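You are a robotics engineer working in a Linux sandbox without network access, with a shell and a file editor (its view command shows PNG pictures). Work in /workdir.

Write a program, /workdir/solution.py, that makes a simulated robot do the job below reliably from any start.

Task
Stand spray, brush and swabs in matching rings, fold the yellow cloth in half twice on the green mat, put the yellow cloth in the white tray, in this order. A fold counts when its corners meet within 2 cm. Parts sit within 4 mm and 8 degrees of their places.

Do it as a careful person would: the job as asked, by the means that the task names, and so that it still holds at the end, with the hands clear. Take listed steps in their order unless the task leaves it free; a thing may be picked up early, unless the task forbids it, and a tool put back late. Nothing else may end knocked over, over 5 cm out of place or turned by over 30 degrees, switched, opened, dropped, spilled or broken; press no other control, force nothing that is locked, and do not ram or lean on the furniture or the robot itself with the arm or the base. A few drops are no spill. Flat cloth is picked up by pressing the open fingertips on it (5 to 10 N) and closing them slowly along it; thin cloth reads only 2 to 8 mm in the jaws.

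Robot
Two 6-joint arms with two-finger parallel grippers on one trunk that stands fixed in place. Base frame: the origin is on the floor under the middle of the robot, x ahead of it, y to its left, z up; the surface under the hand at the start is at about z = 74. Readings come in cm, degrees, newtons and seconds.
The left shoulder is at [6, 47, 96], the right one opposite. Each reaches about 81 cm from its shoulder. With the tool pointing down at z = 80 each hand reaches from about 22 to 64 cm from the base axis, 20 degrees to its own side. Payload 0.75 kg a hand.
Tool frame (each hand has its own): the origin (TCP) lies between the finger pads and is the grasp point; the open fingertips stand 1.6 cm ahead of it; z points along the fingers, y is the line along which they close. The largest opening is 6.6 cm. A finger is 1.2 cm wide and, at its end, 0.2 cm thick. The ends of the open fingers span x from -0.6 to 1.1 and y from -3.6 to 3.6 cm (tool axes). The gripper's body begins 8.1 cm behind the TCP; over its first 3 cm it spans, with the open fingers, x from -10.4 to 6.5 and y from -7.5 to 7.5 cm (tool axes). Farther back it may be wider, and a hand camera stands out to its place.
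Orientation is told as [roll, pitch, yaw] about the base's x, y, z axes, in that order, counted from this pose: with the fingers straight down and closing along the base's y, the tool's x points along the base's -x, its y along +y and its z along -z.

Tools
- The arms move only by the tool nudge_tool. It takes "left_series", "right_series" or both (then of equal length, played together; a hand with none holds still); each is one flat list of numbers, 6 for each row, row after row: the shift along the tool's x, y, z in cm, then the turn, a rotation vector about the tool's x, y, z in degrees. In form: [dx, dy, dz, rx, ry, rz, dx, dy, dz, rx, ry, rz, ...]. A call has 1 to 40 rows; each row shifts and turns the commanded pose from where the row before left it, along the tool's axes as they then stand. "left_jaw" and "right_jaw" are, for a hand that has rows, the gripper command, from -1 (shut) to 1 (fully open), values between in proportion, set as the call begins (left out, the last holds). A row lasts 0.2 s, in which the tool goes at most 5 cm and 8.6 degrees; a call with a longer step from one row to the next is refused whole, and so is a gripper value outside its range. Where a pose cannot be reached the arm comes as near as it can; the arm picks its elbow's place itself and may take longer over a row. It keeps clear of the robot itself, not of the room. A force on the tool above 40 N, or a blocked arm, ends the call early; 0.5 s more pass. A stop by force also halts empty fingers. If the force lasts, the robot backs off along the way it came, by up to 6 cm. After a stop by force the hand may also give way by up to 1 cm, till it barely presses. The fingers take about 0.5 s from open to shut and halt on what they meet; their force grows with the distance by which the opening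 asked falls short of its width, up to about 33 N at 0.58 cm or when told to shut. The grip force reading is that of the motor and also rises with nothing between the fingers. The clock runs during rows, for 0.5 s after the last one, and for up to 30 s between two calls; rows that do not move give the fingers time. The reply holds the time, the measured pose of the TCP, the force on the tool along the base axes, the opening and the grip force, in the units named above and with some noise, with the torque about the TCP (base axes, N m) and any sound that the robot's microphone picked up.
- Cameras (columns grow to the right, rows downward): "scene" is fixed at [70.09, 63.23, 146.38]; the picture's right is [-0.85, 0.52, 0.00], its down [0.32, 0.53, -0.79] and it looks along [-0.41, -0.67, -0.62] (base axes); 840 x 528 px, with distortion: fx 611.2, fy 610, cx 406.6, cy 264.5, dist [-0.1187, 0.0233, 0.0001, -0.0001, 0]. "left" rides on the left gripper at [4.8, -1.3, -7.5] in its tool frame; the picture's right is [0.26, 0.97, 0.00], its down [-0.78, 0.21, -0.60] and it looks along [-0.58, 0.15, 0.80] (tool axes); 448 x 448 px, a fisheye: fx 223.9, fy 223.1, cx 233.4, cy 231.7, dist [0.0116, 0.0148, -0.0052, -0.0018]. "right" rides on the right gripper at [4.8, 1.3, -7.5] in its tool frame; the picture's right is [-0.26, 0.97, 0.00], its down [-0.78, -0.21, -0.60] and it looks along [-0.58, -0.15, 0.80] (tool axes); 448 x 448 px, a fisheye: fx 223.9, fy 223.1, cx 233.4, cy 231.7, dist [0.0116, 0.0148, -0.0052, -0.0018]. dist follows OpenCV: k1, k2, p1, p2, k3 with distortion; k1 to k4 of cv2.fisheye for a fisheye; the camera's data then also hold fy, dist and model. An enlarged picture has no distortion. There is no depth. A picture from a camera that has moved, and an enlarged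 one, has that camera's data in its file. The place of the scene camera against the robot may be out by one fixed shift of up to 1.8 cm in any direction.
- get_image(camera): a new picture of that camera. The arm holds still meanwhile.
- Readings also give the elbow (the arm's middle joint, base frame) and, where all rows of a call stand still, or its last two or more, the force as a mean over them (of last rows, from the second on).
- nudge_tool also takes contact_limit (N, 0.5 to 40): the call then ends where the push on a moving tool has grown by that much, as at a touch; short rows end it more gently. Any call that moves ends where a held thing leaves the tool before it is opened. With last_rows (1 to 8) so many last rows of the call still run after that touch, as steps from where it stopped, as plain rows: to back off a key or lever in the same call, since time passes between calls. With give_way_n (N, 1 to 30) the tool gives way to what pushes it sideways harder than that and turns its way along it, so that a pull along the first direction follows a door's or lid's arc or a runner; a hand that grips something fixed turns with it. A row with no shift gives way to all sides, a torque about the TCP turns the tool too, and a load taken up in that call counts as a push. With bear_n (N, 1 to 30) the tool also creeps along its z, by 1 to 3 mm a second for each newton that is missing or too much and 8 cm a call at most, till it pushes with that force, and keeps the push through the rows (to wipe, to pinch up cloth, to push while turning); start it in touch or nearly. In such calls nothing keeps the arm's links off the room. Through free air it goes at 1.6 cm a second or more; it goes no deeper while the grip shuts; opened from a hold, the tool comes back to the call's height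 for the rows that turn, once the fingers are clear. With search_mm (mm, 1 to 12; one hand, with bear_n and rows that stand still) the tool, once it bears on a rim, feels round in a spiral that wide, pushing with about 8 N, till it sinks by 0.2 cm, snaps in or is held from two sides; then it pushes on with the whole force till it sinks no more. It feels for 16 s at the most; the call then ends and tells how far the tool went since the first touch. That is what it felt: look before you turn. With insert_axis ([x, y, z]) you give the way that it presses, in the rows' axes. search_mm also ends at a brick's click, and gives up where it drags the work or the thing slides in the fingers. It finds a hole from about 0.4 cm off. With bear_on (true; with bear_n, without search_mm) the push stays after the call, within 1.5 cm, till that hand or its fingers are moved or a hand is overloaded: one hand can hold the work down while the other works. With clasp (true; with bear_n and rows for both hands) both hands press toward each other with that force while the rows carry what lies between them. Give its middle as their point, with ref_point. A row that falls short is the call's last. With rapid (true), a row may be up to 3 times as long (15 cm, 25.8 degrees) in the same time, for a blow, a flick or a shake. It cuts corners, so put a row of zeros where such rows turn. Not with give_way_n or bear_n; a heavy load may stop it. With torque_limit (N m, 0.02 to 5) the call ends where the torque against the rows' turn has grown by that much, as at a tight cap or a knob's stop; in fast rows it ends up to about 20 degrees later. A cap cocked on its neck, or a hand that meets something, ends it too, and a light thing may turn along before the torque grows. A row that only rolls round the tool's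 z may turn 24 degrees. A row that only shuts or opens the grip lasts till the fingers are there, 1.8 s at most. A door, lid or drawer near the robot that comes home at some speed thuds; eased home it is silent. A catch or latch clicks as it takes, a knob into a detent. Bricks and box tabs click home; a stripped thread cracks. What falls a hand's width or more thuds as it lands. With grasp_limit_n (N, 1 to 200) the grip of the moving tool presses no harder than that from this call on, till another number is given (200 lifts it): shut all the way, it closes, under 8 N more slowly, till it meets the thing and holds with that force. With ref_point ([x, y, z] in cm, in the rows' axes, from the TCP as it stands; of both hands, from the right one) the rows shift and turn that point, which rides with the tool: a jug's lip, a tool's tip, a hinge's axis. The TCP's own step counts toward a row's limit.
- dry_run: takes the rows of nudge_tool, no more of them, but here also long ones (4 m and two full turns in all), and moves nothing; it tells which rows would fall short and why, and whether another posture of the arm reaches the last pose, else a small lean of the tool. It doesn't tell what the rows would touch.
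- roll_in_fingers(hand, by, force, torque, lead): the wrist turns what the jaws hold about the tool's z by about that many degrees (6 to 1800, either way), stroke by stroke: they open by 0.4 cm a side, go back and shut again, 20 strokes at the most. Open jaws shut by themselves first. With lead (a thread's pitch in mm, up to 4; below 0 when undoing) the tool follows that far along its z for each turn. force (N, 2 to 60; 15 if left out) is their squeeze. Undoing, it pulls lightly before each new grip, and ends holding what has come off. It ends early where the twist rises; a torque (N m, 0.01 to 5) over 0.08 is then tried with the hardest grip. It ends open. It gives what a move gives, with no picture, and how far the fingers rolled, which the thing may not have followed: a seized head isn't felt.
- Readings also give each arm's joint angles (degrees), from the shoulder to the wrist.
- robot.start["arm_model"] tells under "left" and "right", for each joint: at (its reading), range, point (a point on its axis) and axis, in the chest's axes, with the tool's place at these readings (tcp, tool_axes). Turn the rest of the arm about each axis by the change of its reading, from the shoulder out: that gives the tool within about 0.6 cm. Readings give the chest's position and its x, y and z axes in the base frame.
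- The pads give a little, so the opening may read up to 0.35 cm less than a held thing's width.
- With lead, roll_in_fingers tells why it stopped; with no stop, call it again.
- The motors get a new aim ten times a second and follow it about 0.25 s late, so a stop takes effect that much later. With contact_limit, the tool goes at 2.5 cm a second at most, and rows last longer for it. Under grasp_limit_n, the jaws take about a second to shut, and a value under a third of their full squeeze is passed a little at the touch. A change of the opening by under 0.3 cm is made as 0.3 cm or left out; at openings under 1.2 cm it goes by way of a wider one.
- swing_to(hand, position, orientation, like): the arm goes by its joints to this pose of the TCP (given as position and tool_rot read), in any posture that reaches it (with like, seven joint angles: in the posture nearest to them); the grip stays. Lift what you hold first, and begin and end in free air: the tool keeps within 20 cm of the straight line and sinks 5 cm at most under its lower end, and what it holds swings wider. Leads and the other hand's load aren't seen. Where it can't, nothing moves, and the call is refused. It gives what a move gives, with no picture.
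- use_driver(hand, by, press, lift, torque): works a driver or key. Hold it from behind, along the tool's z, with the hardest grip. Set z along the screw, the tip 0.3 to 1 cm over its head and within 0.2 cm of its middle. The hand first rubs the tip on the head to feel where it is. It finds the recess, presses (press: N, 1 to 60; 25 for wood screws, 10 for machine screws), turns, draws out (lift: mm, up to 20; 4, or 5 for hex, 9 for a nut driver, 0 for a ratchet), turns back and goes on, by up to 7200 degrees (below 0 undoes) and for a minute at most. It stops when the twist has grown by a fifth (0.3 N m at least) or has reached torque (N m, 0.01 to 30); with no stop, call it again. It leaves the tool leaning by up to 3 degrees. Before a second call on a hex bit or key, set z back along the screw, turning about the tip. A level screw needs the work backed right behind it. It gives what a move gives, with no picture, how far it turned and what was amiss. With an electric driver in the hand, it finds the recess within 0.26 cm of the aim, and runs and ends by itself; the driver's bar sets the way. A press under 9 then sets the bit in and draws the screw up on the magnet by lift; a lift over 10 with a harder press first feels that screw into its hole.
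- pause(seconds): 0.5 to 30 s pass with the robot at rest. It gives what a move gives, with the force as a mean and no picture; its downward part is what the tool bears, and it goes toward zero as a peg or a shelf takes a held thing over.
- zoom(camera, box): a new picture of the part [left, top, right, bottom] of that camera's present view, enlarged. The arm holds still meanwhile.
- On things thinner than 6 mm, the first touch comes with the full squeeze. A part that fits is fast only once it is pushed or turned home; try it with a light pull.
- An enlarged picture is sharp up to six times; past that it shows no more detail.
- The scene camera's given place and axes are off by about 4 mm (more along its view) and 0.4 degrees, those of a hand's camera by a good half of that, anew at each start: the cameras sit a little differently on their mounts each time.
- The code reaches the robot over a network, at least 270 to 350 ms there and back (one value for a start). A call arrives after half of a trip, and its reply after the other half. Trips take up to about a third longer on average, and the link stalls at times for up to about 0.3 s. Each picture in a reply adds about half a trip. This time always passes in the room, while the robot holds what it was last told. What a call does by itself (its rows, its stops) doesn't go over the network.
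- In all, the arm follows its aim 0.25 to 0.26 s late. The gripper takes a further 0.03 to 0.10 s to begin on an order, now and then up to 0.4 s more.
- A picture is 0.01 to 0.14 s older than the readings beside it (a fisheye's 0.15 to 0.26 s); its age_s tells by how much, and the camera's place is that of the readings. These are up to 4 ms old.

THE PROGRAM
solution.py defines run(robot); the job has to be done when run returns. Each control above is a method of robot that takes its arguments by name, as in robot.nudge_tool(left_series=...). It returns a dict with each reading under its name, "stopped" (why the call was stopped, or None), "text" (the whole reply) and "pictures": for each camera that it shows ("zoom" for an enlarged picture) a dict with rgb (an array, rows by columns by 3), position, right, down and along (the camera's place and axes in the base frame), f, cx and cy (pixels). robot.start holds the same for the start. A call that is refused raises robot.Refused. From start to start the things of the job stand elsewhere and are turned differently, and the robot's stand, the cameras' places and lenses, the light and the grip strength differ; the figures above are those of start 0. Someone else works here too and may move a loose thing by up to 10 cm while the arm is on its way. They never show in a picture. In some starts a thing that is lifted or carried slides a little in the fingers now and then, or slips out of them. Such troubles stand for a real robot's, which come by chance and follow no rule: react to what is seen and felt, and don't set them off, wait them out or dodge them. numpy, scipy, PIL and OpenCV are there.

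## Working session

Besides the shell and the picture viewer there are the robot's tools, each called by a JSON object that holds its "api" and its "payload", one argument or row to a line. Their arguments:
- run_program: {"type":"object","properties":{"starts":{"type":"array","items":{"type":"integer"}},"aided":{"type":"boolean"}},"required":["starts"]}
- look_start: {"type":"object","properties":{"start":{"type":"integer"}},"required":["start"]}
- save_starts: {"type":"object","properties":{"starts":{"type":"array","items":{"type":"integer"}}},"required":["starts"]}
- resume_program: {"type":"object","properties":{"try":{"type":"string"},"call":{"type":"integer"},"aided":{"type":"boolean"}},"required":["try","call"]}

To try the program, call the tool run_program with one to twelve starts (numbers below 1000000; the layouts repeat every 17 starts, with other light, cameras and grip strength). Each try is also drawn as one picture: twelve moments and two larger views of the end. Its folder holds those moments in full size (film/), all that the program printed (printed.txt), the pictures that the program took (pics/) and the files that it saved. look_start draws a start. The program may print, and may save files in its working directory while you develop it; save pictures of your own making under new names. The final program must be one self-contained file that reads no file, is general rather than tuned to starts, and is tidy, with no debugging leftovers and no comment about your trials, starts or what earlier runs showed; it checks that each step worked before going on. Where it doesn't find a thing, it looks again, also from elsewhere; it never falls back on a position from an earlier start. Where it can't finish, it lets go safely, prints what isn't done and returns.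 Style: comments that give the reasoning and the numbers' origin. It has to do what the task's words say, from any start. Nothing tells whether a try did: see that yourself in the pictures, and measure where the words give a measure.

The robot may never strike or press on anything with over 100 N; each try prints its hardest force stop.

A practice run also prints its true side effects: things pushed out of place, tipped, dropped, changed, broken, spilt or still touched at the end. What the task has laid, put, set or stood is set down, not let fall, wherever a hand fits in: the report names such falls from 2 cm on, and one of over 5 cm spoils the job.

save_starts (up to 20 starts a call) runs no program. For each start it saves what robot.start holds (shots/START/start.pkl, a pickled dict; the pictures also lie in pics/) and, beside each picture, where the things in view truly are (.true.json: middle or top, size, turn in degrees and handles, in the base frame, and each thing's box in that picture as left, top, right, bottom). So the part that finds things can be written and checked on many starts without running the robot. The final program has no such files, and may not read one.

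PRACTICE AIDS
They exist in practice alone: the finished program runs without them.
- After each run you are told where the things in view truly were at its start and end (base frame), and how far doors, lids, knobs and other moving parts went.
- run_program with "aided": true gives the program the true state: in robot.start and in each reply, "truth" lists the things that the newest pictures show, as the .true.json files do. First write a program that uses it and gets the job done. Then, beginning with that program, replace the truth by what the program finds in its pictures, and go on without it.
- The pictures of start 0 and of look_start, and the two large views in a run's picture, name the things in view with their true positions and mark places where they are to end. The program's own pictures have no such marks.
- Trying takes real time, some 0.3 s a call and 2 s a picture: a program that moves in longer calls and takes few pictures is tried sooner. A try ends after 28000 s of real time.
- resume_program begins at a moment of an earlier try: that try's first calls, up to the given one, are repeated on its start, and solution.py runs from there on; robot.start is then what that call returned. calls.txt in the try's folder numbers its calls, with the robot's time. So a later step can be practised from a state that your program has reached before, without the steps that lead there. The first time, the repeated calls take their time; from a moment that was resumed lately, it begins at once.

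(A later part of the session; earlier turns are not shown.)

```bash
cd /workdir/src; cat e_bench.py f_items.py z_main.py
```

```text
# ---------------------------------------------------------------- what is known of the bench

TRAVEL = TABLE + 16.5   # at this height of the TCP the whole hand clears the standing spray
GOOD_FIT = 0.55         # a right fit has 0.7 and more of its outline on edges, a wrong one under 0.5
# From one posture to the next a hand's error changes by up to 5 degrees, and a fit finds its way over 2.
TILTS = sorted((np.array([x, y]) for x in (0, 3, -3) for y in (0, 2.5, -2.5, 5, -5)), key=length)


class Bench:
    """Where the mat, the tray and the loose items were last seen, and the ways to look for them."""

    def __init__(self, robot):
        self.rig = Rig(robot)
        self.left, self.right = self.rig.hands
        self.mat = self.tray = None
        self.places = {}     # (foot, axis) of each item that isn't in its ring
        self.filled = []     # the items that are

    def locate(self, hand):
        """Correct a hand's pose by what its camera sees of the mat; returns the corrected view."""
        view, about = self.rig.look(hand), hand.pose[0]
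        near, far = (register(view, self.mat, about, spread) for spread in ((0.4, 1.5), (1.0, 4.0)))
        # A large correction needs much of the border to bear it out; 100 points take two sides or more.
        shift, rotation, count = far if far[2] > max(1.15 * near[2], 100) else near
        P('locate', hand.name, shift, turn_vector(rotation), 'FAR' * (count != near[2]), count)  # dbg
        if count < 60:
            return view
        hand.correct(shift, rotation, learn=count > 100)
        return view.moved(shift, rotation, about)

    def survey(self):
        """Find the mat, and calibrate all three cameras on it."""
        scene = self.rig.look()
        self.mat = find_mat(scene)
        if self.mat is None:
            # The arms may hide it: with the hands apart, any of the cameras will do.
            self.rig.move({hand: [(np.array([32, 22 * hand.side, TABLE + 30]), tool_axes(0))] for hand in self.rig.hands})
            scene = self.rig.look()
            self.mat = find_mat(scene) or find_mat(self.rig.look(self.left)) or find_mat(self.rig.look(self.right))
        if self.mat is None:
            raise Trouble("the green mat was not found")
        self.rig.move({hand: [(self.mat.middle + [-10, 13 * hand.side, 18], tool_axes(0))] for hand in self.rig.hands},
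                      step=4.5, hold=1)
        errors = [register(self.rig.look(hand), self.mat, hand.pose[0], (2.0, 5.0)) for hand in self.rig.hands]
        if min(count for _, _, count in errors) < 60:
            raise Trouble("the hands' cameras don't show the green mat")
        # The arms know the base frame better than the scene camera does, so the mat is placed by them.
        common = at_height((errors[0][0] + errors[1][0]) / 2, 0)
        self.mat = Mat(self.mat.middle - common, self.mat.yaw)
        for hand, (shift, rotation, _) in zip(self.rig.hands, errors):
            hand.correct(shift - common, rotation, learn=True)
        P('survey', [e[2] for e in errors], self.left.offsets, self.right.offsets)  # dbg
        self.rig.scene_error = register(scene, self.mat, scene.eye, (2.0, 0.5))[:2]
        P('mat', self.mat.middle, self.mat.yaw, self.left.shift, self.right.shift)  # dbg

    def parked(self, hand):
        """A pose beside the mat's near corner, out of the other hand's way."""
        return self.mat.middle + [-15, 28 * hand.side, 22], tool_axes(0)

    def park(self, *hands):
        """Take some hands, or both, out of the way."""
        if self.mat:
            self.travel({hand: self.parked(hand) for hand in hands or self.rig.hands}, step=4.0)

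    def travel(self, poses, **options):
        """Take hands to poses by way of the travelling height."""
        def path(hand, goal):
            start, end = (hand.within_reach((at_height(pose[0], max(pose[0][2], TRAVEL)), pose[1]))
                          for pose in (hand.pose, goal))
            point, axes = blend(start, end, 0.5)
            # The shorter way round may lead through the end of the last joint; then take the other.
            twists = [wrap(bearing(pose[1][:, 1]) - 90 - bearing(pose[0] - hand.shoulder))
                      for pose in (start, (point, axes), end)]
            if abs(twists[1] - (twists[0] + twists[2]) / 2) > 90:
                axes = axes @ turn(UP * 180)
            return [start, (point, axes), end, goal]

        stopped = self.rig.move({hand: path(hand, goal) for hand, goal in poses.items()}, hold=1, **options)
        stuck = [hand for hand, goal in poses.items() if length(hand.pose[0] - goal[0]) > 5]
        if stuck and not stopped:
            P('STUCK', [h.name for h in stuck])  # dbg
            for hand in stuck:
                self.rig.unwind(hand, self.parked(hand))
            self.rig.move({hand: path(hand, goal) for hand, goal in poses.items()}, hold=1, **options)

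    def overview(self, spot):
        """Views of a spot from the right hand, above and in front of it, and from the scene camera."""
        hand = self.right
        yaw = bearing(spot - hand.shoulder)
        self.travel({hand: (at_height(spot, TABLE + 19) - heading(yaw) * 9, tool_axes(yaw, 25))},
                    jaws={hand: FULL_OPENING}, step=4.0)
        return [self.locate(hand), self.rig.look()]

    def overviews(self, spot):
        """One overview after another: first of a spot, then of the places round it."""
        for offset in ((0, 0), (4, 13), (4, -13), (-14, 8), (-14, -14), (0, 0)):
            yield self.overview(spot + np.r_[offset, 0])

    def work_area(self):
        """The table as far as the right hand reaches."""
        grid = table_grid(self.right.shoulder, 80, 0.4)
        return grid[(length(grid - at_height(self.right.shoulder, TABLE)) < 80) & (grid[:, 0] > 20)]

    def find_tray(self):
        if not any(self.see_tray(views) for views in self.overviews(self.beyond_tray())):
            raise Trouble("the white tray was not found")

    def see_tray(self, views):
        """Follow the tray in the first view, the right hand's, or else look for it anew in all.

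        Tells whether it was seen. If so, the hand's pose and that view are corrected by it.
        """
        def guesses():
            yield self.tray
            yield find_tray(views, self.work_area(), self.filled)

        about, fits = self.right.pose[0], []
        for guess, tilt in ((guess, tilt) for guess in guesses() if guess for tilt in TILTS):
            fits.append(guess.fitted(views[0], about, tilt))
            if fits[-1][-1] > 0.72:
                break
        tray, shift, rotation, fit = max(fits, key=lambda fitted: fitted[-1], default=(None, None, None, 0))
        if tray: P('tray', len(fits), tray.foot[:2], round(tray.yaw, 1), round(fit, 2), 'hand', shift[2].round(2), turn_vector(rotation)[:2].round(1), TRUE('white tray'))  # dbg
        if fit > GOOD_FIT:
            self.tray, views[0] = tray, views[0].moved(shift, rotation, about)
            self.right.correct(shift, rotation)
        return fit > GOOD_FIT

    def beyond_tray(self):
        """The spot from which the rings and the things behind them show in one picture."""
        self.tray = self.tray or find_tray([self.rig.look()], self.work_area(), self.filled)
        if self.tray is None:
            return self.mat.middle + [8, -MAT_SIZE * 0.8, 0]   # the right arm's own part of the table
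        return self.tray.foot + heading(self.tray.yaw) * 8

    def see_items(self, views):
        """Note which items stand in their rings and where the others are; those not seen are forgotten."""
        grid = self.work_area()
        grid = grid[~self.tray.holds(grid, 0.5) & (length(grid - self.tray.foot) < 40)]
        self.places = {}
        # Both views together leave the least doubt, but the two cameras may disagree by more than a thing's radius.
        for some in (views, views[:1]):
            for item in ITEMS:
                foot = None if item in self.filled or item in self.places else find_standing(some, item, grid)
                if foot is not None:
                    foot, _, fit = fit_item(views[:1], item, foot, UP, (1, 1, 0.3), 0.1, 0.8)
                    P('found', item.name, foot, len(some), round(fit, 2), TRUE(NAMES[item.name]))  # dbg
                    if fit > GOOD_FIT:
                        self.places[item] = foot, UP

    def solids(self, but=None):
        """Points on the rings and on the items, a list for each."""
        return self.tray.solids() + [item.surface(*place) for item, place in self.places.items() if item is not but]

    def obstacles(self, but=None):
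        return np.concatenate(self.solids(but))


# ---------------------------------------------------------------- standing an item in its ring

PAD = np.array([0.0, 0.0, 0.6])   # the middle of the pads' flat ends, in the tool frame
CAMERA = np.array([4.8, 1.3, -7.5])   # the right hand's, in the tool frame
SQUEEZE = 25                      # newtons: firm, and under the full 33 that could dent a thin tube


class Stander:
    """Takes one item with the right hand and stands it in its ring."""

    def __init__(self, bench, item):
        self.bench, self.rig, self.hand, self.item = bench, bench.rig, bench.right, item
        self.held = None     # foot and axis in the tool frame
        self.origin = None   # where its foot stood
        self.tried = []      # the yaws of earlier grips

    def run(self):
        for _ in range(6):
            if not self.find() or (self.pick() and self.insert() and self.is_home()):
                self.bench.filled.append(self.item)
                return
            self.put_back()
        raise Trouble(f"the {self.item.name} could not be stood in the ring")

    def find(self):
        """Look for the item. Returns False if it turns out to stand in its ring."""
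        for views in self.bench.overviews(self.bench.beyond_tray()):
            if self.bench.see_tray(views):
                self.bench.see_items(views)
                if self.item in self.bench.places:
                    return True
                if self.is_home():
                    return False
        raise Trouble(f"the {self.item.name} or the tray was not found")

    def grip_pose(self, foot, axes):
        return foot + UP * self.item.grip - axes @ PAD, axes

    def plan_grip(self, foot):
        """The axes and opening that leave most room round the upright item, and a free view of it.

        The tool leans 25 degrees or more in the plane of its pads: that gives reach, keeps the pads along
        the item, lifts the housing over its top and shows its foot to the camera.
        """
        hand, others, radial = self.hand, self.bench.obstacles(self.item), bearing(foot - self.hand.shoulder)
        best, near = (-np.inf,), cKDTree(others)
        for yaw in radial + np.arange(-70, 71, 7):
            for lean in range(25, 55, 3):
                pose = self.grip_pose(foot, tool_axes(yaw, lean))
                if not (hand.reaches(pose) and hand.reaches(raised(pose, 8))):
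                    continue
                sight = near.query(np.linspace(pose[0] + pose[1] @ CAMERA, foot, 20))[0].min()
                repeats = sum(abs(yaw - earlier) < 15 for earlier in self.tried)
                liking = 0.4 * min(sight, 1.5) - 0.5 * repeats - 0.004 * abs(yaw - radial) - 0.015 * lean
                for play in (1.1, 0.8, 0.5):
                    opening = 2 * (self.item.radius + play)
                    room = min(clearance(p, opening, others) for p in (pose, backed(pose, 2), backed(pose, 5)))
                    mark = liking + min(room, 1.2) + 3 * min(room - 0.7, 0) + 0.6 * play   # the hand is 0.5 cm unsure
                    if mark > best[0]:
                        best = mark, yaw, pose[1], opening
                        P_ = np.round([room, yaw, lean, play, sight], 1)  # dbg
        if len(best) == 1:
            raise Trouble(f"the {self.item.name} is out of reach")
        P('plan', self.item.name, P_)  # dbg
        self.tried.append(best[1])
        return best[2:]

    def pick(self):
        """Close in on the item with a fresh look before each step, since it may have been moved."""
        hand, rig, item = self.hand, self.rig, self.item
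        foot = self.bench.places[item][0]
        axes, opening = self.plan_grip(foot)
        self.bench.travel({hand: backed(self.grip_pose(foot, axes), 9)}, jaws={hand: opening})
        for back, reach in ((3.0, 1.2), (0.0, 0.6), (0.0, 0.6)):
            view = rig.look(hand)
            for solid in self.bench.solids(item):
                if length((solid.mean(0) - view.eye)[:2]) < length((foot - view.eye)[:2]):   # it stands in front
                    view.block(solid, margin=0.02 * view.f[0])
            foot, _, fit = fit_item([view], item, foot, UP, (0.8, 0.8, 0.4), 0.5, reach)
            P('see', item.name, foot, round(fit, 2), TRUE(NAMES[item.name]))  # dbg
            if fit < GOOD_FIT:
                return self.withdraw(opening)
            pose = backed(self.grip_pose(foot, axes), back)
            if length(pose[0] - hand.pose[0]) > 1:
                rig.move({hand: [pose]}, step=1.5, hold=1)
            elif length(pose[0] - hand.pose[0]) > 0.4:
                # A short step gets lost in the joints' friction; coming down anew lands within 1 mm.
                rig.move({hand: [backed(pose, 2), pose]}, step=1.0, hold=1)
        self.held, self.origin = self.in_hand(foot, UP), at_height(foot, TABLE)
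        rig.stay([hand], 4, jaws={hand: 0}, grasp_limit_n=SQUEEZE)
        SHOW('gripped', hand)  # dbg
        # The pads give, so the opening reads up to 0.35 cm under the item's width.
        return -0.5 < hand.opening - 2 * item.radius < 0.3 or self.withdraw(opening)

    def holding(self):
        """Also if it has slid down to its narrow top."""
        return self.held is not None and self.hand.opening > 1.0

    def withdraw(self, opening):
        """Open and back out along the fingers, the way they came. Returns False, for a step that failed."""
        self.rig.stay([self.hand], 4, jaws={self.hand: opening})
        pose, self.held = self.hand.pose, None
        self.rig.move({self.hand: [raised(backed(pose, 2), 1), raised(backed(pose, 8), 2)]}, step=1.2)
        return False

    def in_hand(self, foot, axis):
        point, axes = self.hand.pose
        return (foot - point) @ axes, axis @ axes

    def in_world(self, pose=None):
        point, axes = pose or self.hand.pose
        return point + axes @ self.held[0], axes @ self.held[1]

    def see_held(self):
        """Measure how the item sits in the fingers now; it may have slid or turned in them."""
        def best_fit(view, foot, axis, moves, reach):
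            """It can only slide along itself and turn in the plane of the pads; the camera may sit 0.6 cm aside.

            Gloss and a label can feign a lean of some degrees, so a turn must fit clearly better to count.
            """
            fits, closing = [], hand.pose[1][:, 1]
            for turned, slid, aside in moves:
                leant = turn(closing * (turned or 0)) @ axis
                guess = foot + axis * item.grip - leant * (item.grip + slid) + closing * aside
                *place, fit = fit_item([view], item, guess, leant, [0.4] * 3, 0.3 if turned is None else 5, reach)
                fits.append((fit - 0.15 * (turned is not None), place))
                if fits[-1][0] > 0.8:
                    break
            P('  fits', np.round([f[0] for f in fits[:6]], 2), len(fits))  # dbg
            return max(fits, key=lambda marked: marked[0])

        hand, item, view = self.hand, self.item, self.rig.look(self.hand)
        fit, (foot, axis) = best_fit(view, *self.in_world(), product([None], [0], (0, 0.4, -0.4)), 0.8)
        if fit < 0.8:
            # Its ring has its colour, and can hide its foot or pass for it. From higher up the two show apart.
            self.rig.move({hand: [raised(hand.pose, max(TABLE + 12 - self.in_world()[0][2], 0))]}, hold=2)
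            view = self.rig.look(hand)
            view.block(tube(self.bench.tray.ring(item), UP, item.rim + 0.4, 0, RING_HEIGHT))
            moves = product((None, 0, -10, 10, -20, 20), (0, 1, -1, 2, 3), (0.3, -0.3))
            fit, (foot, axis) = best_fit(view, *self.in_world(), moves, 0.8)
            P('RAISED')  # dbg
        close = self.rig.enlarge(hand, view, [foot, foot + axis * item.grip], item.radius + 0.4)
        fit, (foot, axis) = best_fit(close, foot, axis, product((None, 0), [0], [0]), 0.4)
        new = self.in_hand(foot, axis); P('held', item.name, round(fit, 2), 'change', new[0] - self.held[0], np.degrees(new[1] - self.held[1]), TRUE(NAMES[item.name]))  # dbg
        if fit > GOOD_FIT:
            self.held = self.in_hand(foot, axis)

    def upright_pose(self, foot, yaw):
        """The pose, at about that yaw, in which the held item stands upright with its foot at a place."""
        axes = tool_axes(yaw, np.degrees(np.arctan2(-self.held[1][0], -self.held[1][2])))
        axes = turn_between(axes @ self.held[1], UP) @ axes
        return foot - axes @ self.held[0], axes

    def plan_release(self, foot):
        """The yaw that leaves most room to stand the held item at a place, open the fingers and leave."""
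        hand, item = self.hand, self.item
        others, radial = self.bench.obstacles(item), bearing(foot - hand.shoulder)
        others = others[length((others - foot)[:, :2]) > item.rim + 0.1]

        LOG.room = {}  # dbg
        def mark(yaw):
            pose = self.upright_pose(foot, yaw)
            if not (hand.reaches(pose) and hand.reaches(raised(pose, 9))):
                return -np.inf
            room = min(clearance(p, 2 * item.radius + 1.4, others) for p in (pose, raised(pose, 3), backed(pose, 3)))
            LOG.room[round(yaw)] = round(room, 1)  # dbg
            return min(room, 2.5) - 0.01 * abs(yaw - radial)

        return max(radial + np.arange(-70, 71, 5), key=mark)

    def carry(self, place):
        """Bring the item over a place, round the other things rather than over them. Tells if it is still held."""
        hand, item = self.hand, self.item
        self.yaw, others = self.plan_release(place), self.bench.obstacles(item)
        # It may slide down in the fingers on the way, as far as its top, and must knock nothing over then.
        near = cKDTree(np.concatenate([others + UP * slid for slid in np.linspace(0, item.height - item.grip, 4)]))
        aside = unit(np.cross(UP, place - hand.pose[0]))

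        def room(pose):
            return min(clearance(pose, hand.opening, others), near.query(item.surface(*self.in_world(pose)))[0].min())

        for height, detour in product(np.arange(7, 18, 1.5), (0, 3, -3, 6, -6, 9, -9)):
            start = raised(hand.pose, TABLE + height - self.in_world()[0][2])
            end = self.upright_pose(at_height(place, TABLE + height), self.yaw)
            way = [(point + aside * detour * np.sin(np.pi * share), axes)
                   for share in np.linspace(0, 1, 13) for point, axes in [blend(start, end, share)]]
            if all(room(pose) > 1.2 and (detour == 0 or hand.reaches(pose)) for pose in way):
                break
        P('carry', height, detour, round(self.yaw), 'room', LOG.room.get(round(self.yaw)))  # dbg
        self.rig.move({hand: way}, step=1.8, hold=1)
        return self.holding()

    def put_back(self):
        """Stand the item where it was taken from, if it is still in the fingers."""
        if self.holding() and self.carry(self.origin):
            P('PUT BACK')  # dbg
            self.see_held()
            self.lower(self.origin, [1.5], 0.8)
            self.rig.stay([self.hand], 10, bear_n=3, insert_axis=(-UP @ self.hand.pose[1]).tolist())
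            self.rig.ease([self.hand])
            self.withdraw(2 * self.item.radius + 1.4)

    def see_ring(self):
        """The foot of the held item's ring, or None. The whole tray places it within 1 mm, a close look finer."""
        def unblocked(view):
            view.block(self.item.surface(*self.in_world()), margin=0.01 * view.f[0])
            return view

        views = [unblocked(self.rig.look(self.hand))]
        if not self.bench.see_tray(views):
            return None
        ring = self.bench.tray.ring(self.item)
        close = self.rig.enlarge(self.hand, views[0], [ring, ring + UP * RING_HEIGHT], self.item.rim + 0.6)
        x, fit = fit_edges([unblocked(close)], lambda x, view: self.item.ring_outline(ring + x, view.eye),
                           (0.15, 0.15, 0.05), 0.3)
        P('  ring', ring, x, round(fit, 2))  # dbg
        return ring + x if fit > GOOD_FIT else ring

    def lower(self, foot, heights, step, **options):
        """Take the upright item's foot through some heights over a place; returns how far it stays above."""
        self.rig.move({self.hand: [self.upright_pose(foot + UP * h, self.yaw) for h in heights]},
                      step=step, hold=1, **options)
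        return self.in_world()[0][2] - foot[2] - heights[-1]

    def insert(self):
        """Lower the item into its ring and let go.

        The ring leaves 0.75 mm of play, and the bevel of the item's foot finds it from 2 mm off. The hand's
        camera sees both, so its own error drops out. A foot that lands on the rim stays behind its aim; it
        is lifted, measured again and tried beside.
        """
        bench, item = self.bench, self.item
        self.carry(bench.tray.ring(item))
        for offset in [np.zeros(3)] * 2 + [heading(angle) * 0.17 for angle in (0, 180, 90, 270, 45, 225)]:
            if not self.holding():
                return False
            self.see_held()
            ring = self.see_ring()
            if ring is None:
                # The tray has been moved: look from higher up, and go there.
                self.lower(self.in_world()[0], [TABLE + 13.5 - self.in_world()[0][2]], 1.8)
                if bench.see_tray([self.rig.look(self.hand), self.rig.look()]):
                    self.carry(bench.tray.ring(item))
                continue
            self.lower(ring + offset, [max(self.in_world()[0][2] - ring[2], RING_HEIGHT + 2), RING_HEIGHT + 1.2], 0.8)
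            ring = self.see_ring()
            if ring is None:
                continue
            behind = self.lower(ring + offset, [RING_HEIGHT + 0.7, RING_HEIGHT - 0.7], 0.25, pressing=True)
            P('ENTER', item.name, offset[:2], self.in_world()[0] - ring, LOG.calls[-1]['right']['F'])  # dbg
            if behind < 0.45 and self.lower(ring, [1.2], 0.4, pressing=True) < 0.6:
                # If it sits high in the fingers, these stop over the rim and it slides down the last millimetres.
                tips = self.hand.pose[0] + finger_corners(self.hand.opening, 1) @ self.hand.pose[1].T
                lowest = max(RING_HEIGHT + 0.15 + self.in_world()[0][2] - tips[:, 2].min(), -0.2)
                behind = self.lower(ring, [lowest], 0.4, pressing=True)
                P('HOME', self.in_world()[0] - ring, LOG.calls[-1]['right']['F'])  # dbg
                if behind + lowest < 1.2:
                    self.rig.ease([self.hand])
                    self.withdraw(2 * item.radius + 1.4)
                    return True
            self.lower(ring, [RING_HEIGHT + 2.4], 0.6)
        return False

    def shows_over_ring(self, aside):
        """Whether the item shows over its ring from one side. From 30 degrees above, the ring can't pass for it."""
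        bench, hand, item = self.bench, self.hand, self.item
        ring, (colour, height) = bench.tray.ring(item), item.telltale
        yaw = bearing(ring - hand.shoulder) + aside
        bench.travel({hand: (at_height(ring, TABLE + 12) - heading(yaw) * 14, tool_axes(yaw, 20))},
                     jaws={hand: FULL_OPENING})
        views = [bench.locate(hand)]
        bench.see_tray(views)
        # A patch on its front, wide enough for what is left of the hand's error.
        front = bench.tray.ring(item) - heading(yaw) * item.radius + UP * height
        patch = np.array([front + heading(yaw + 90) * side + UP * rise
                          for side in np.linspace(-1, 1, 5) for rise in (-0.5, 0, 0.5)])
        share = coloured(views, colour, patch).mean()
        P('RESULT', self.item.name, round(share, 2), TRUE(NAMES[self.item.name]), TRUE('white tray'))  # dbg
        return share > 0.25   # an item in its ring mostly fills 0.6 of it and more

    def is_home(self):
        """Something behind the ring can feign the item from one side, so two looks of three must agree."""
        first, second = self.shows_over_ring(0), self.shows_over_ring(-25)
        return first if first == second else self.shows_over_ring(20)
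V = dict(bias=np.zeros(2))  # dbg
# ---------------------------------------------------------------- the job

def run(robot):
    robot = LOG.wrap(robot)  # dbg
    bench = Bench(robot)
    standers, folder = [Stander(bench, item) for item in ITEMS], Folder(bench)
    steps = [(f"stand the {stander.item.name} in the {stander.item.colour} ring", stander.run) for stander in standers]
    steps += [("fold the cloth in half", folder.first_fold), ("fold it in half again", folder.second_fold),
              ("put it in the tray", folder.put_in_tray)]
    try:
        bench.survey()
        bench.park(bench.left)
        while steps:
            steps[0][1]()
            steps.pop(0)
        # The work on the cloth passes close to the rings.
        knocked = [stander.item.name for stander in standers if not stander.is_home()]
        print(f"Not done: no longer in its ring: {', '.join(knocked)}." if knocked else "The job is done.")
    except (Trouble, robot.Refused) as trouble:
        print(f"Stopped: {trouble}. Not done: {'; '.join(name for name, _ in steps)}.")
        P('Trouble', trouble)  # dbg
    except Exception:  # dbg
        import traceback; P('Error', traceback.format_exc()[-900:].replace('\n', ' '))  # dbg
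    # Whatever is still in the fingers is set down, and the hands are taken clear.
    for clear_up in [stander.put_back for stander in standers] + [folder.put_down, bench.park]:
        try:
            clear_up()
        except (Trouble, robot.Refused) as trouble:
            print(f"While clearing up: {trouble}.")
    LOG.save()  # dbg
```

```bash
cd /workdir/src; cat g_cloth.py
```

```text
# ---------------------------------------------------------------- seeing the cloth

LAYER = 0.2   # the cloth's thickness


def level(vector):
    return at_height(vector, 0)


def is_cloth(view, points):
    """Red against blue tells the cloth (0.28 and more) from mat and tray (under 0.05), also in the shade."""
    red, _, blue = np.moveaxis(view.colours(points), -1, 0)
    return (red - blue) / (red + blue + 20) > 0.13


def cloth_outline(views, mat, z):
    """The outline of what is yellow in some view and green in none; None if the mat has no more than a scrap of it."""
    step, half = 0.2, 36
    grid = table_grid(mat.middle, half, step) + UP * (z - TABLE)
    on_mat, side = mat.holds(grid), round(len(grid) ** 0.5)
    yellow, green = np.zeros((2, len(grid)), bool)
    for view in views:
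        colours, shown = view.colours(grid), view.shows(grid)
        hue, found = hsv(colours)[0], is_yellow(colours) & shown
        if (found & on_mat).any():
            # A colour cast can lift the wooden top beside the table to hue 44, but it stays 10 under the cloth.
            yellow |= found & (hue > min(np.median(hue[found & on_mat]) - 9, 46))
        green |= is_green(colours) & shown
    area = (yellow & ~green).reshape(side, side).astype(np.uint8)
    # The rim of that top may pass for yellow too, but only in strips under 2 cm wide.
    area &= cv2.dilate(cv2.morphologyEx(area, cv2.MORPH_OPEN, np.ones((11, 11))), np.ones((7, 7)))
    area = cv2.morphologyEx(area, cv2.MORPH_OPEN, np.ones((3, 3)))
    LOG.image(np.dstack([area * 255, yellow.reshape(side, side) * np.uint8(255), green.reshape(side, side) * np.uint8(100)]).transpose(1, 0, 2)[::-1, ::-1].copy(), 'map')  # dbg
    patches = cv2.connectedComponents(area)[1]
    sizes = np.bincount(patches.ravel(), on_mat & (area.ravel() > 0)) * step ** 2
    if sizes.max() < 80:
        return None
    patch = (patches == np.argmax(sizes)).astype(np.uint8)
    contour = cv2.findContours(patch, cv2.RETR_EXTERNAL, cv2.CHAIN_APPROX_NONE)[0][0]
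    return grid.reshape(side, side, 3)[contour[:, 0, 1], contour[:, 0, 0]]


class Sheet:
    """The cloth as it lies, open or folded: a four-sided figure.

    Its corners are counted from the near left one: near left, near right, far right, far left.
    """

    def __init__(self, outline):
        self.outline = outline
        yaw = (cv2.minAreaRect(outline[:, :2].astype(np.float32))[2] + 45) % 90 - 45
        self.away, self.left = heading(yaw), heading(yaw + 90)
        self.normals = [(a * self.away, b * self.left) for a, b in ((-1, 1), (-1, -1), (1, -1), (1, 1))]
        self.corners = np.array([outline[np.argmax(outline @ (a + b))] for a, b in self.normals])
        self.middle = self.corners.mean(0)
        self.size = np.array([np.ptp(outline @ self.away), np.ptp(outline @ self.left)])

    def rim(self, point, out):
        """Where the outline is crossed, going out from a point."""
        offsets = self.outline - point
        beside = np.abs(offsets @ np.cross(UP, out))
        return point + out * (offsets @ out)[beside < beside.min() + 0.8].max()


def rim_in(view, guess, out, reach):
    """Where the cloth's outline crosses the line through a guess; None if it doesn't show there."""
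    steps = np.arange(-reach, reach, 0.05)
    lines = guess + np.linspace(-1.5, 1.5, 13)[:, None, None] * np.cross(UP, out) + steps[:, None] * out
    ends = np.argmin(is_cloth(view, lines), 1)
    seen = (ends > 0) & view.shows(lines[np.arange(len(ends)), ends] + 0.2 * out)
    return guess + out * np.median(steps[ends[seen]]) if seen.sum() > 2 else None


def outermost(view, guess, out, reach):
    """The point of the cloth near a guess that lies farthest in a direction; None if its end doesn't show."""
    points = table_grid(guess, reach, 0.05) + UP * (guess[2] - TABLE)
    side = round(len(points) ** 0.5)
    cloth = cv2.morphologyEx(is_cloth(view, points).reshape(side, side).astype(np.uint8), cv2.MORPH_OPEN, np.ones((4, 4)))
    if not cloth.any():
        return None
    # The floor beyond the table's edge is reddish too: only the patch that lies farthest inward is the cloth.
    patches = cv2.connectedComponents(cloth)[1].ravel()
    points = points[patches == patches[np.argmin(np.where(patches, points @ out, np.inf))]]
    point = points[np.argmax(points @ out)]
    return point if np.abs(point - guess).max() < reach - 0.15 and view.shows(point + 0.2 * unit(out)) else None


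def tips_error(view, pose):
    """How far the shut fingertips, dark on the cloth, lie aside from where a hand's camera is told they are."""
    aside, ahead = np.arange(-1, 1.01, 0.02), np.arange(1.6, -0.4, -0.02)
    light = view.colours(pose[0] + np.stack(np.broadcast_arrays(ahead, aside[:, None], TIP), -1) @ pose[1].T).sum(-1)
    free = (light > 0.4 * (light.max() + light.min())).sum(1)
    return pose[1][:, 1] * np.clip(aside[free <= free.min() + 5].mean(), -0.5, 0.5)


def edge_marks(view, guess, out, along):
    """A map round a guess, and on it marks over 0 where an edge that faces `out` runs for 2.5 cm up to the point.

    An edge on the layer under it shows as a thin shadow, 5 % darker or more; the nap varies by 2 %.
    """
    steps = np.arange(-7.5, 5, 0.05)
    grid = guess + steps[:, None, None] * out + steps[:, None] * along
    light = np.log(view.colours(grid)[..., :2].sum(-1) + 20)
    cloth = is_cloth(view, grid) & view.shows(grid) & view.shows(grid + 0.5 * (out + along))
    before, earlier = np.roll(light, 4, 0), np.roll(light, 8, 0)
    fall = np.clip(before - light - np.maximum(earlier - before, 0), -0.03, 0.05) * np.roll(cloth, 4, 0)
    # Lines of 50 steps, at slants of up to 16 degrees.
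    lines = [cv2.line(np.zeros((31, 51), np.float32), (48, 15), (0, 15 + rise), 1) for rise in range(-14, 15)]
    marks = np.max([cv2.filter2D(fall.astype(np.float32), -1, line / line.sum(), anchor=(50, 15)) for line in lines], 0)
    marks[:10] = marks[:, :50] = 0   # here the rolls and the lines leave the map
    return grid, marks - 0.028


def top_corner(view, guess, a, b):
    """The corner of the top layer, where edges that face a and b meet within 5 cm of a guess; or None.

    The top layer hides all that lies within its corner. So it is the innermost of the corners whose two edges
    run on inward past all the others; a lower corner that peeps out at one side has an edge that ends at it.
    """
    grid, side = edge_marks(view, guess, a, b)
    lip = edge_marks(view, guess, b, a)[1].T
    marks = np.minimum(side, lip)
    count, labels = cv2.connectedComponents((marks > 0).astype(np.uint8))
    # A true corner's mark reaches 0.02; specks of the nap stay under 0.004.
    corners = [np.average(np.argwhere(labels == k), 0, marks[labels == k]).round().astype(int)
               for k in range(1, count) if marks[labels == k].max() > 0.005]
    if not corners:
        return None
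    row, column = np.min(corners, 0)
    whole = [(i, j) for i, j in corners if min(side[i - 8:i + 9, column].max(), lip[row, j - 8:j + 9].max()) > 0]
    return grid[tuple(min(whole or corners, key=sum))]


# ---------------------------------------------------------------- touching the cloth

def smooth_step(x):
    x = np.clip(x, 0, 1)
    return x * x * (3 - 2 * x)


class Touch:
    """A hand's stance on the cloth: one fingertip on `spot`, the other toward `out` from it.

    A positive roll lowers the outer fingertip. Of the two yaws that close along `out`, the nearer to `yaw`
    is taken. Both tips must touch, so the tool may lean only in the plane of its pads: as little as the arm allows.
    `force` is what the fingers are to press with, and `shift` the way that they are to slide.
    """

    def __init__(self, hand, spot, out, yaw, force, roll=0.0, shift=np.zeros(3)):
        self.hand, self.spot, self.out, self.roll, self.force = hand, spot, out, roll, force
        self.yaw = min((bearing(out) + 90, bearing(out) - 90), key=lambda choice: abs(wrap(choice - yaw)))
        # The soft joints make 8 N from a command some 5 cm under the surface, so that must be in reach too.
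        under = -UP * 0.75 * force
        for self.lean in sorted(range(-40, 41, 2), key=abs) + [0]:
            self.axes = self.rolled(roll)
            self.tip = np.array([np.clip(0.06 * self.lean, -0.6, 0.6), 0, TIP])   # leaning, a tip stands on its corner
            self.feasible = all(hand.reaches(self.pose(spot + offset, self.axes))
                                for offset in (UP * 5, under, under + shift))
            if self.feasible:
                break

    def rolled(self, roll, share=0.0):
        """The tool's axes at a roll, with a share of the lean taken out."""
        return turn(np.cross(UP, self.out) * roll) @ tool_axes(self.yaw, self.lean * (1 - share))

    def pose(self, point, axes):
        return point - axes @ self.tip, axes

    def within_reach(self, point, axes):
        return self.hand.within_reach(self.pose(point, axes), self.tip)

    def middle(self, opening):
        """Where the middle between the tips belongs at an opening: the inner one on its spot, neither in the mat."""
        rise, run = opening * np.sin(np.radians(self.roll)), opening * np.cos(np.radians(self.roll))
        return at_height(self.spot + self.out * run / 2, max(self.spot[2], MAT_TOP + rise) - rise / 2)

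    @property
    def point(self):
        """The middle between the fingertips."""
        return self.hand.pose[0] + self.hand.pose[1] @ self.tip

    @property
    def holds(self):
        """Cloth in the jaws reads 0.17 or more, empty jaws read 0."""
        return self.hand.opening > 0.12


def hands_of(touches):
    return [touch.hand for touch in touches]


def jaws_of(touches, opening):
    return {touch.hand: opening for touch in touches}


def bearing_down(touches):
    """The options of a call that presses straight down, however the tools lean."""
    return {"bear_n": touches[0].force, "insert_axis": unit(sum(-UP @ t.hand.pose[1] for t in touches)).round(3).tolist()}


class Fingers:
    """The small movements of which all work on the cloth is made, for one hand or for both at once."""

    def __init__(self, bench):
        self.bench, self.rig = bench, bench.rig

    def hover(self, touches, opening, height=4.5, shut=False):
        """Bring hands over their spots, and let their cameras tell where they truly are."""
        self.bench.travel({t.hand: t.pose(t.middle(opening) + UP * height, t.axes) for t in touches},
                          jaws=jaws_of(touches, 0 if shut else opening))
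        return [self.bench.locate(t.hand) for t in touches]

    def press(self, touches, opening):
        """Set the fingertips down. Where they stop tells the hand's height better than its camera did."""
        self.rig.move({t.hand: [t.pose(t.middle(opening) + UP * height, t.axes) for height in (2.5, -0.2)]
                       for t in touches}, step=0.6, pressing=True, jaws=jaws_of(touches, opening))
        self.rig.stay(hands_of(touches), 7, **bearing_down(touches))
        for t in touches:
            miss = t.point - t.middle(opening)
            P('  touch', t.hand.name, t.lean, miss, LOG.calls[-1][t.hand.name]['F'])  # dbg
            if abs(miss[2]) < 1.2:   # farther off, it isn't the flat cloth that has stopped them
                t.hand.correct(-UP * (miss[2] + 0.07), np.eye(3))   # the cloth gives a little
            t.spot = t.spot + level(miss)
            t.miss = miss @ t.out  # dbg

    def gather(self, touches):
        """Shut slowly while pressing, so that the cloth rises between the fingers."""
        for _ in range(3):   # the call may end early, when the ridge gives way in the jaws
            if not self.rig.stay(hands_of(touches), 14, jaws=jaws_of(touches, 0), grasp_limit_n=7.9,
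                                 **bearing_down(touches)):
                break
        self.rig.stay(hands_of(touches), 3, jaws=jaws_of(touches, 0), grasp_limit_n=200)

    def sweep(self, touches, opening):
        """Shut by small steps while the hands follow, so that the inner fingers stay put."""
        for step in [*np.arange(opening - 0.7, 1.15, -0.7), 0]:   # the gripper takes no finer steps under 1.2
            self.rig.push({t.hand: at_height(t.middle(step) - t.point, (t.middle(step) - t.middle(opening))[2])
                           for t in touches}, 2, jaws=jaws_of(touches, step), grasp_limit_n=200,
                          **bearing_down(touches))
            opening = step
        self.rig.stay(hands_of(touches), 3, jaws=jaws_of(touches, 0))

    def stroke_stance(self, hand, spot, shift):
        """The stance for a stroke that keeps the hand's housing clear of the things in the rings; or None."""
        radial, others = bearing(spot - hand.shoulder), self.bench.obstacles()
        for yaw in radial + np.array([0, 45, -45, 90, -90, 135, -135]):
            t = Touch(hand, spot, heading(yaw + 90), yaw, 4, shift=shift)
            room = min(clearance(t.pose(point, t.axes), 0, others) for point in (spot, spot + shift))
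            if t.feasible and room > 1.8:
                P('  stroke', hand.name, round(yaw - radial), t.lean, round(room, 1))  # dbg
                return t
        return None

    def drag(self, strokes, z):
        """Slide the top layer with shut fingers, by a (spot, shift) for each hand; the layers under it stay."""
        touches = [self.stroke_stance(hand, at_height(spot, z), shift) for hand, (spot, shift) in strokes.items()]
        touches = [t for t in touches if t]
        if not touches:
            return
        self.hover(touches, 0)
        self.press(touches, 0)
        goals = {t: t.point + strokes[t.hand][1] for t in touches}
        for _ in range(3):   # friction keeps a hand up to 0.5 cm behind its command
            rest = {t.hand: level(goal - t.point) for t, goal in goals.items()}
            most = max(way @ unit(strokes[hand][1]) for hand, way in rest.items())
            if most < 0.15:
                break
            self.rig.push(rest, int(most / 0.5) + 1, **bearing_down(touches))
            P('  dragged', *[(t.point - goals[t])[:2].round(1) for t in touches])  # dbg
        for t in touches:
            t.spot = t.point
        self.lift(touches, 3)

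    def lift(self, touches, height):
        """Pressing has crept the command down by an unknown length, so it is taken back until the tips rise."""
        for _ in range(5):
            for t in touches:
                t.hand.goal = t.hand.read
            self.rig.move({t.hand: [raised(t.hand.pose, max(height, 1.0))] for t in touches}, step=1.0)
            touches = [t for t in touches if t.point[2] < t.spot[2] + height / 3]
            if not touches:
                break

    def follow(self, touches, place, shares, step=1.2):
        """Lead the fingertips along place(touch, share) = (point, axes)."""
        return self.rig.move({t.hand: [t.within_reach(*place(t, share)) for share in shares] for t in touches},
                             step=step, hold=1)

    def shift(self, touches, offset, step=1.0, **options):
        self.rig.move({t.hand: [t.within_reach(t.point + offset, t.hand.pose[1])] for t in touches}, step=step, **options)

    def let_go(self, touches):
        """Open a little, and wide once the tips are over the tray's rim; then feel whether the cloth came along."""
        for _ in range(3):
            for opening, rise in ((2.3, 1.5), (4.5, 4.0)):
                self.rig.stay(hands_of(touches), 3, jaws=jaws_of(touches, opening))
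                self.shift(touches, UP * rise)
            self.rig.stay(hands_of(touches), 4, jaws=jaws_of(touches, 0))
            touches = [t for t in touches if t.holds]
            if not touches:
                return
            P('CLINGS')  # dbg
            self.shift(touches, -UP * 5)
        raise Trouble("the cloth clings to the fingers")

    def put_down(self):
        """Lower any cloth that is still in the fingers, and let go of it."""
        touches = [Touch(hand, hand.pose[0], heading(0), 0, 0) for hand in self.rig.hands if 0.12 < hand.opening < 1.0]
        if touches:
            self.shift(touches, UP * min(TRAY_RIM + 0.5 - min(t.point[2] for t in touches), 0))
            self.let_go(touches)
```

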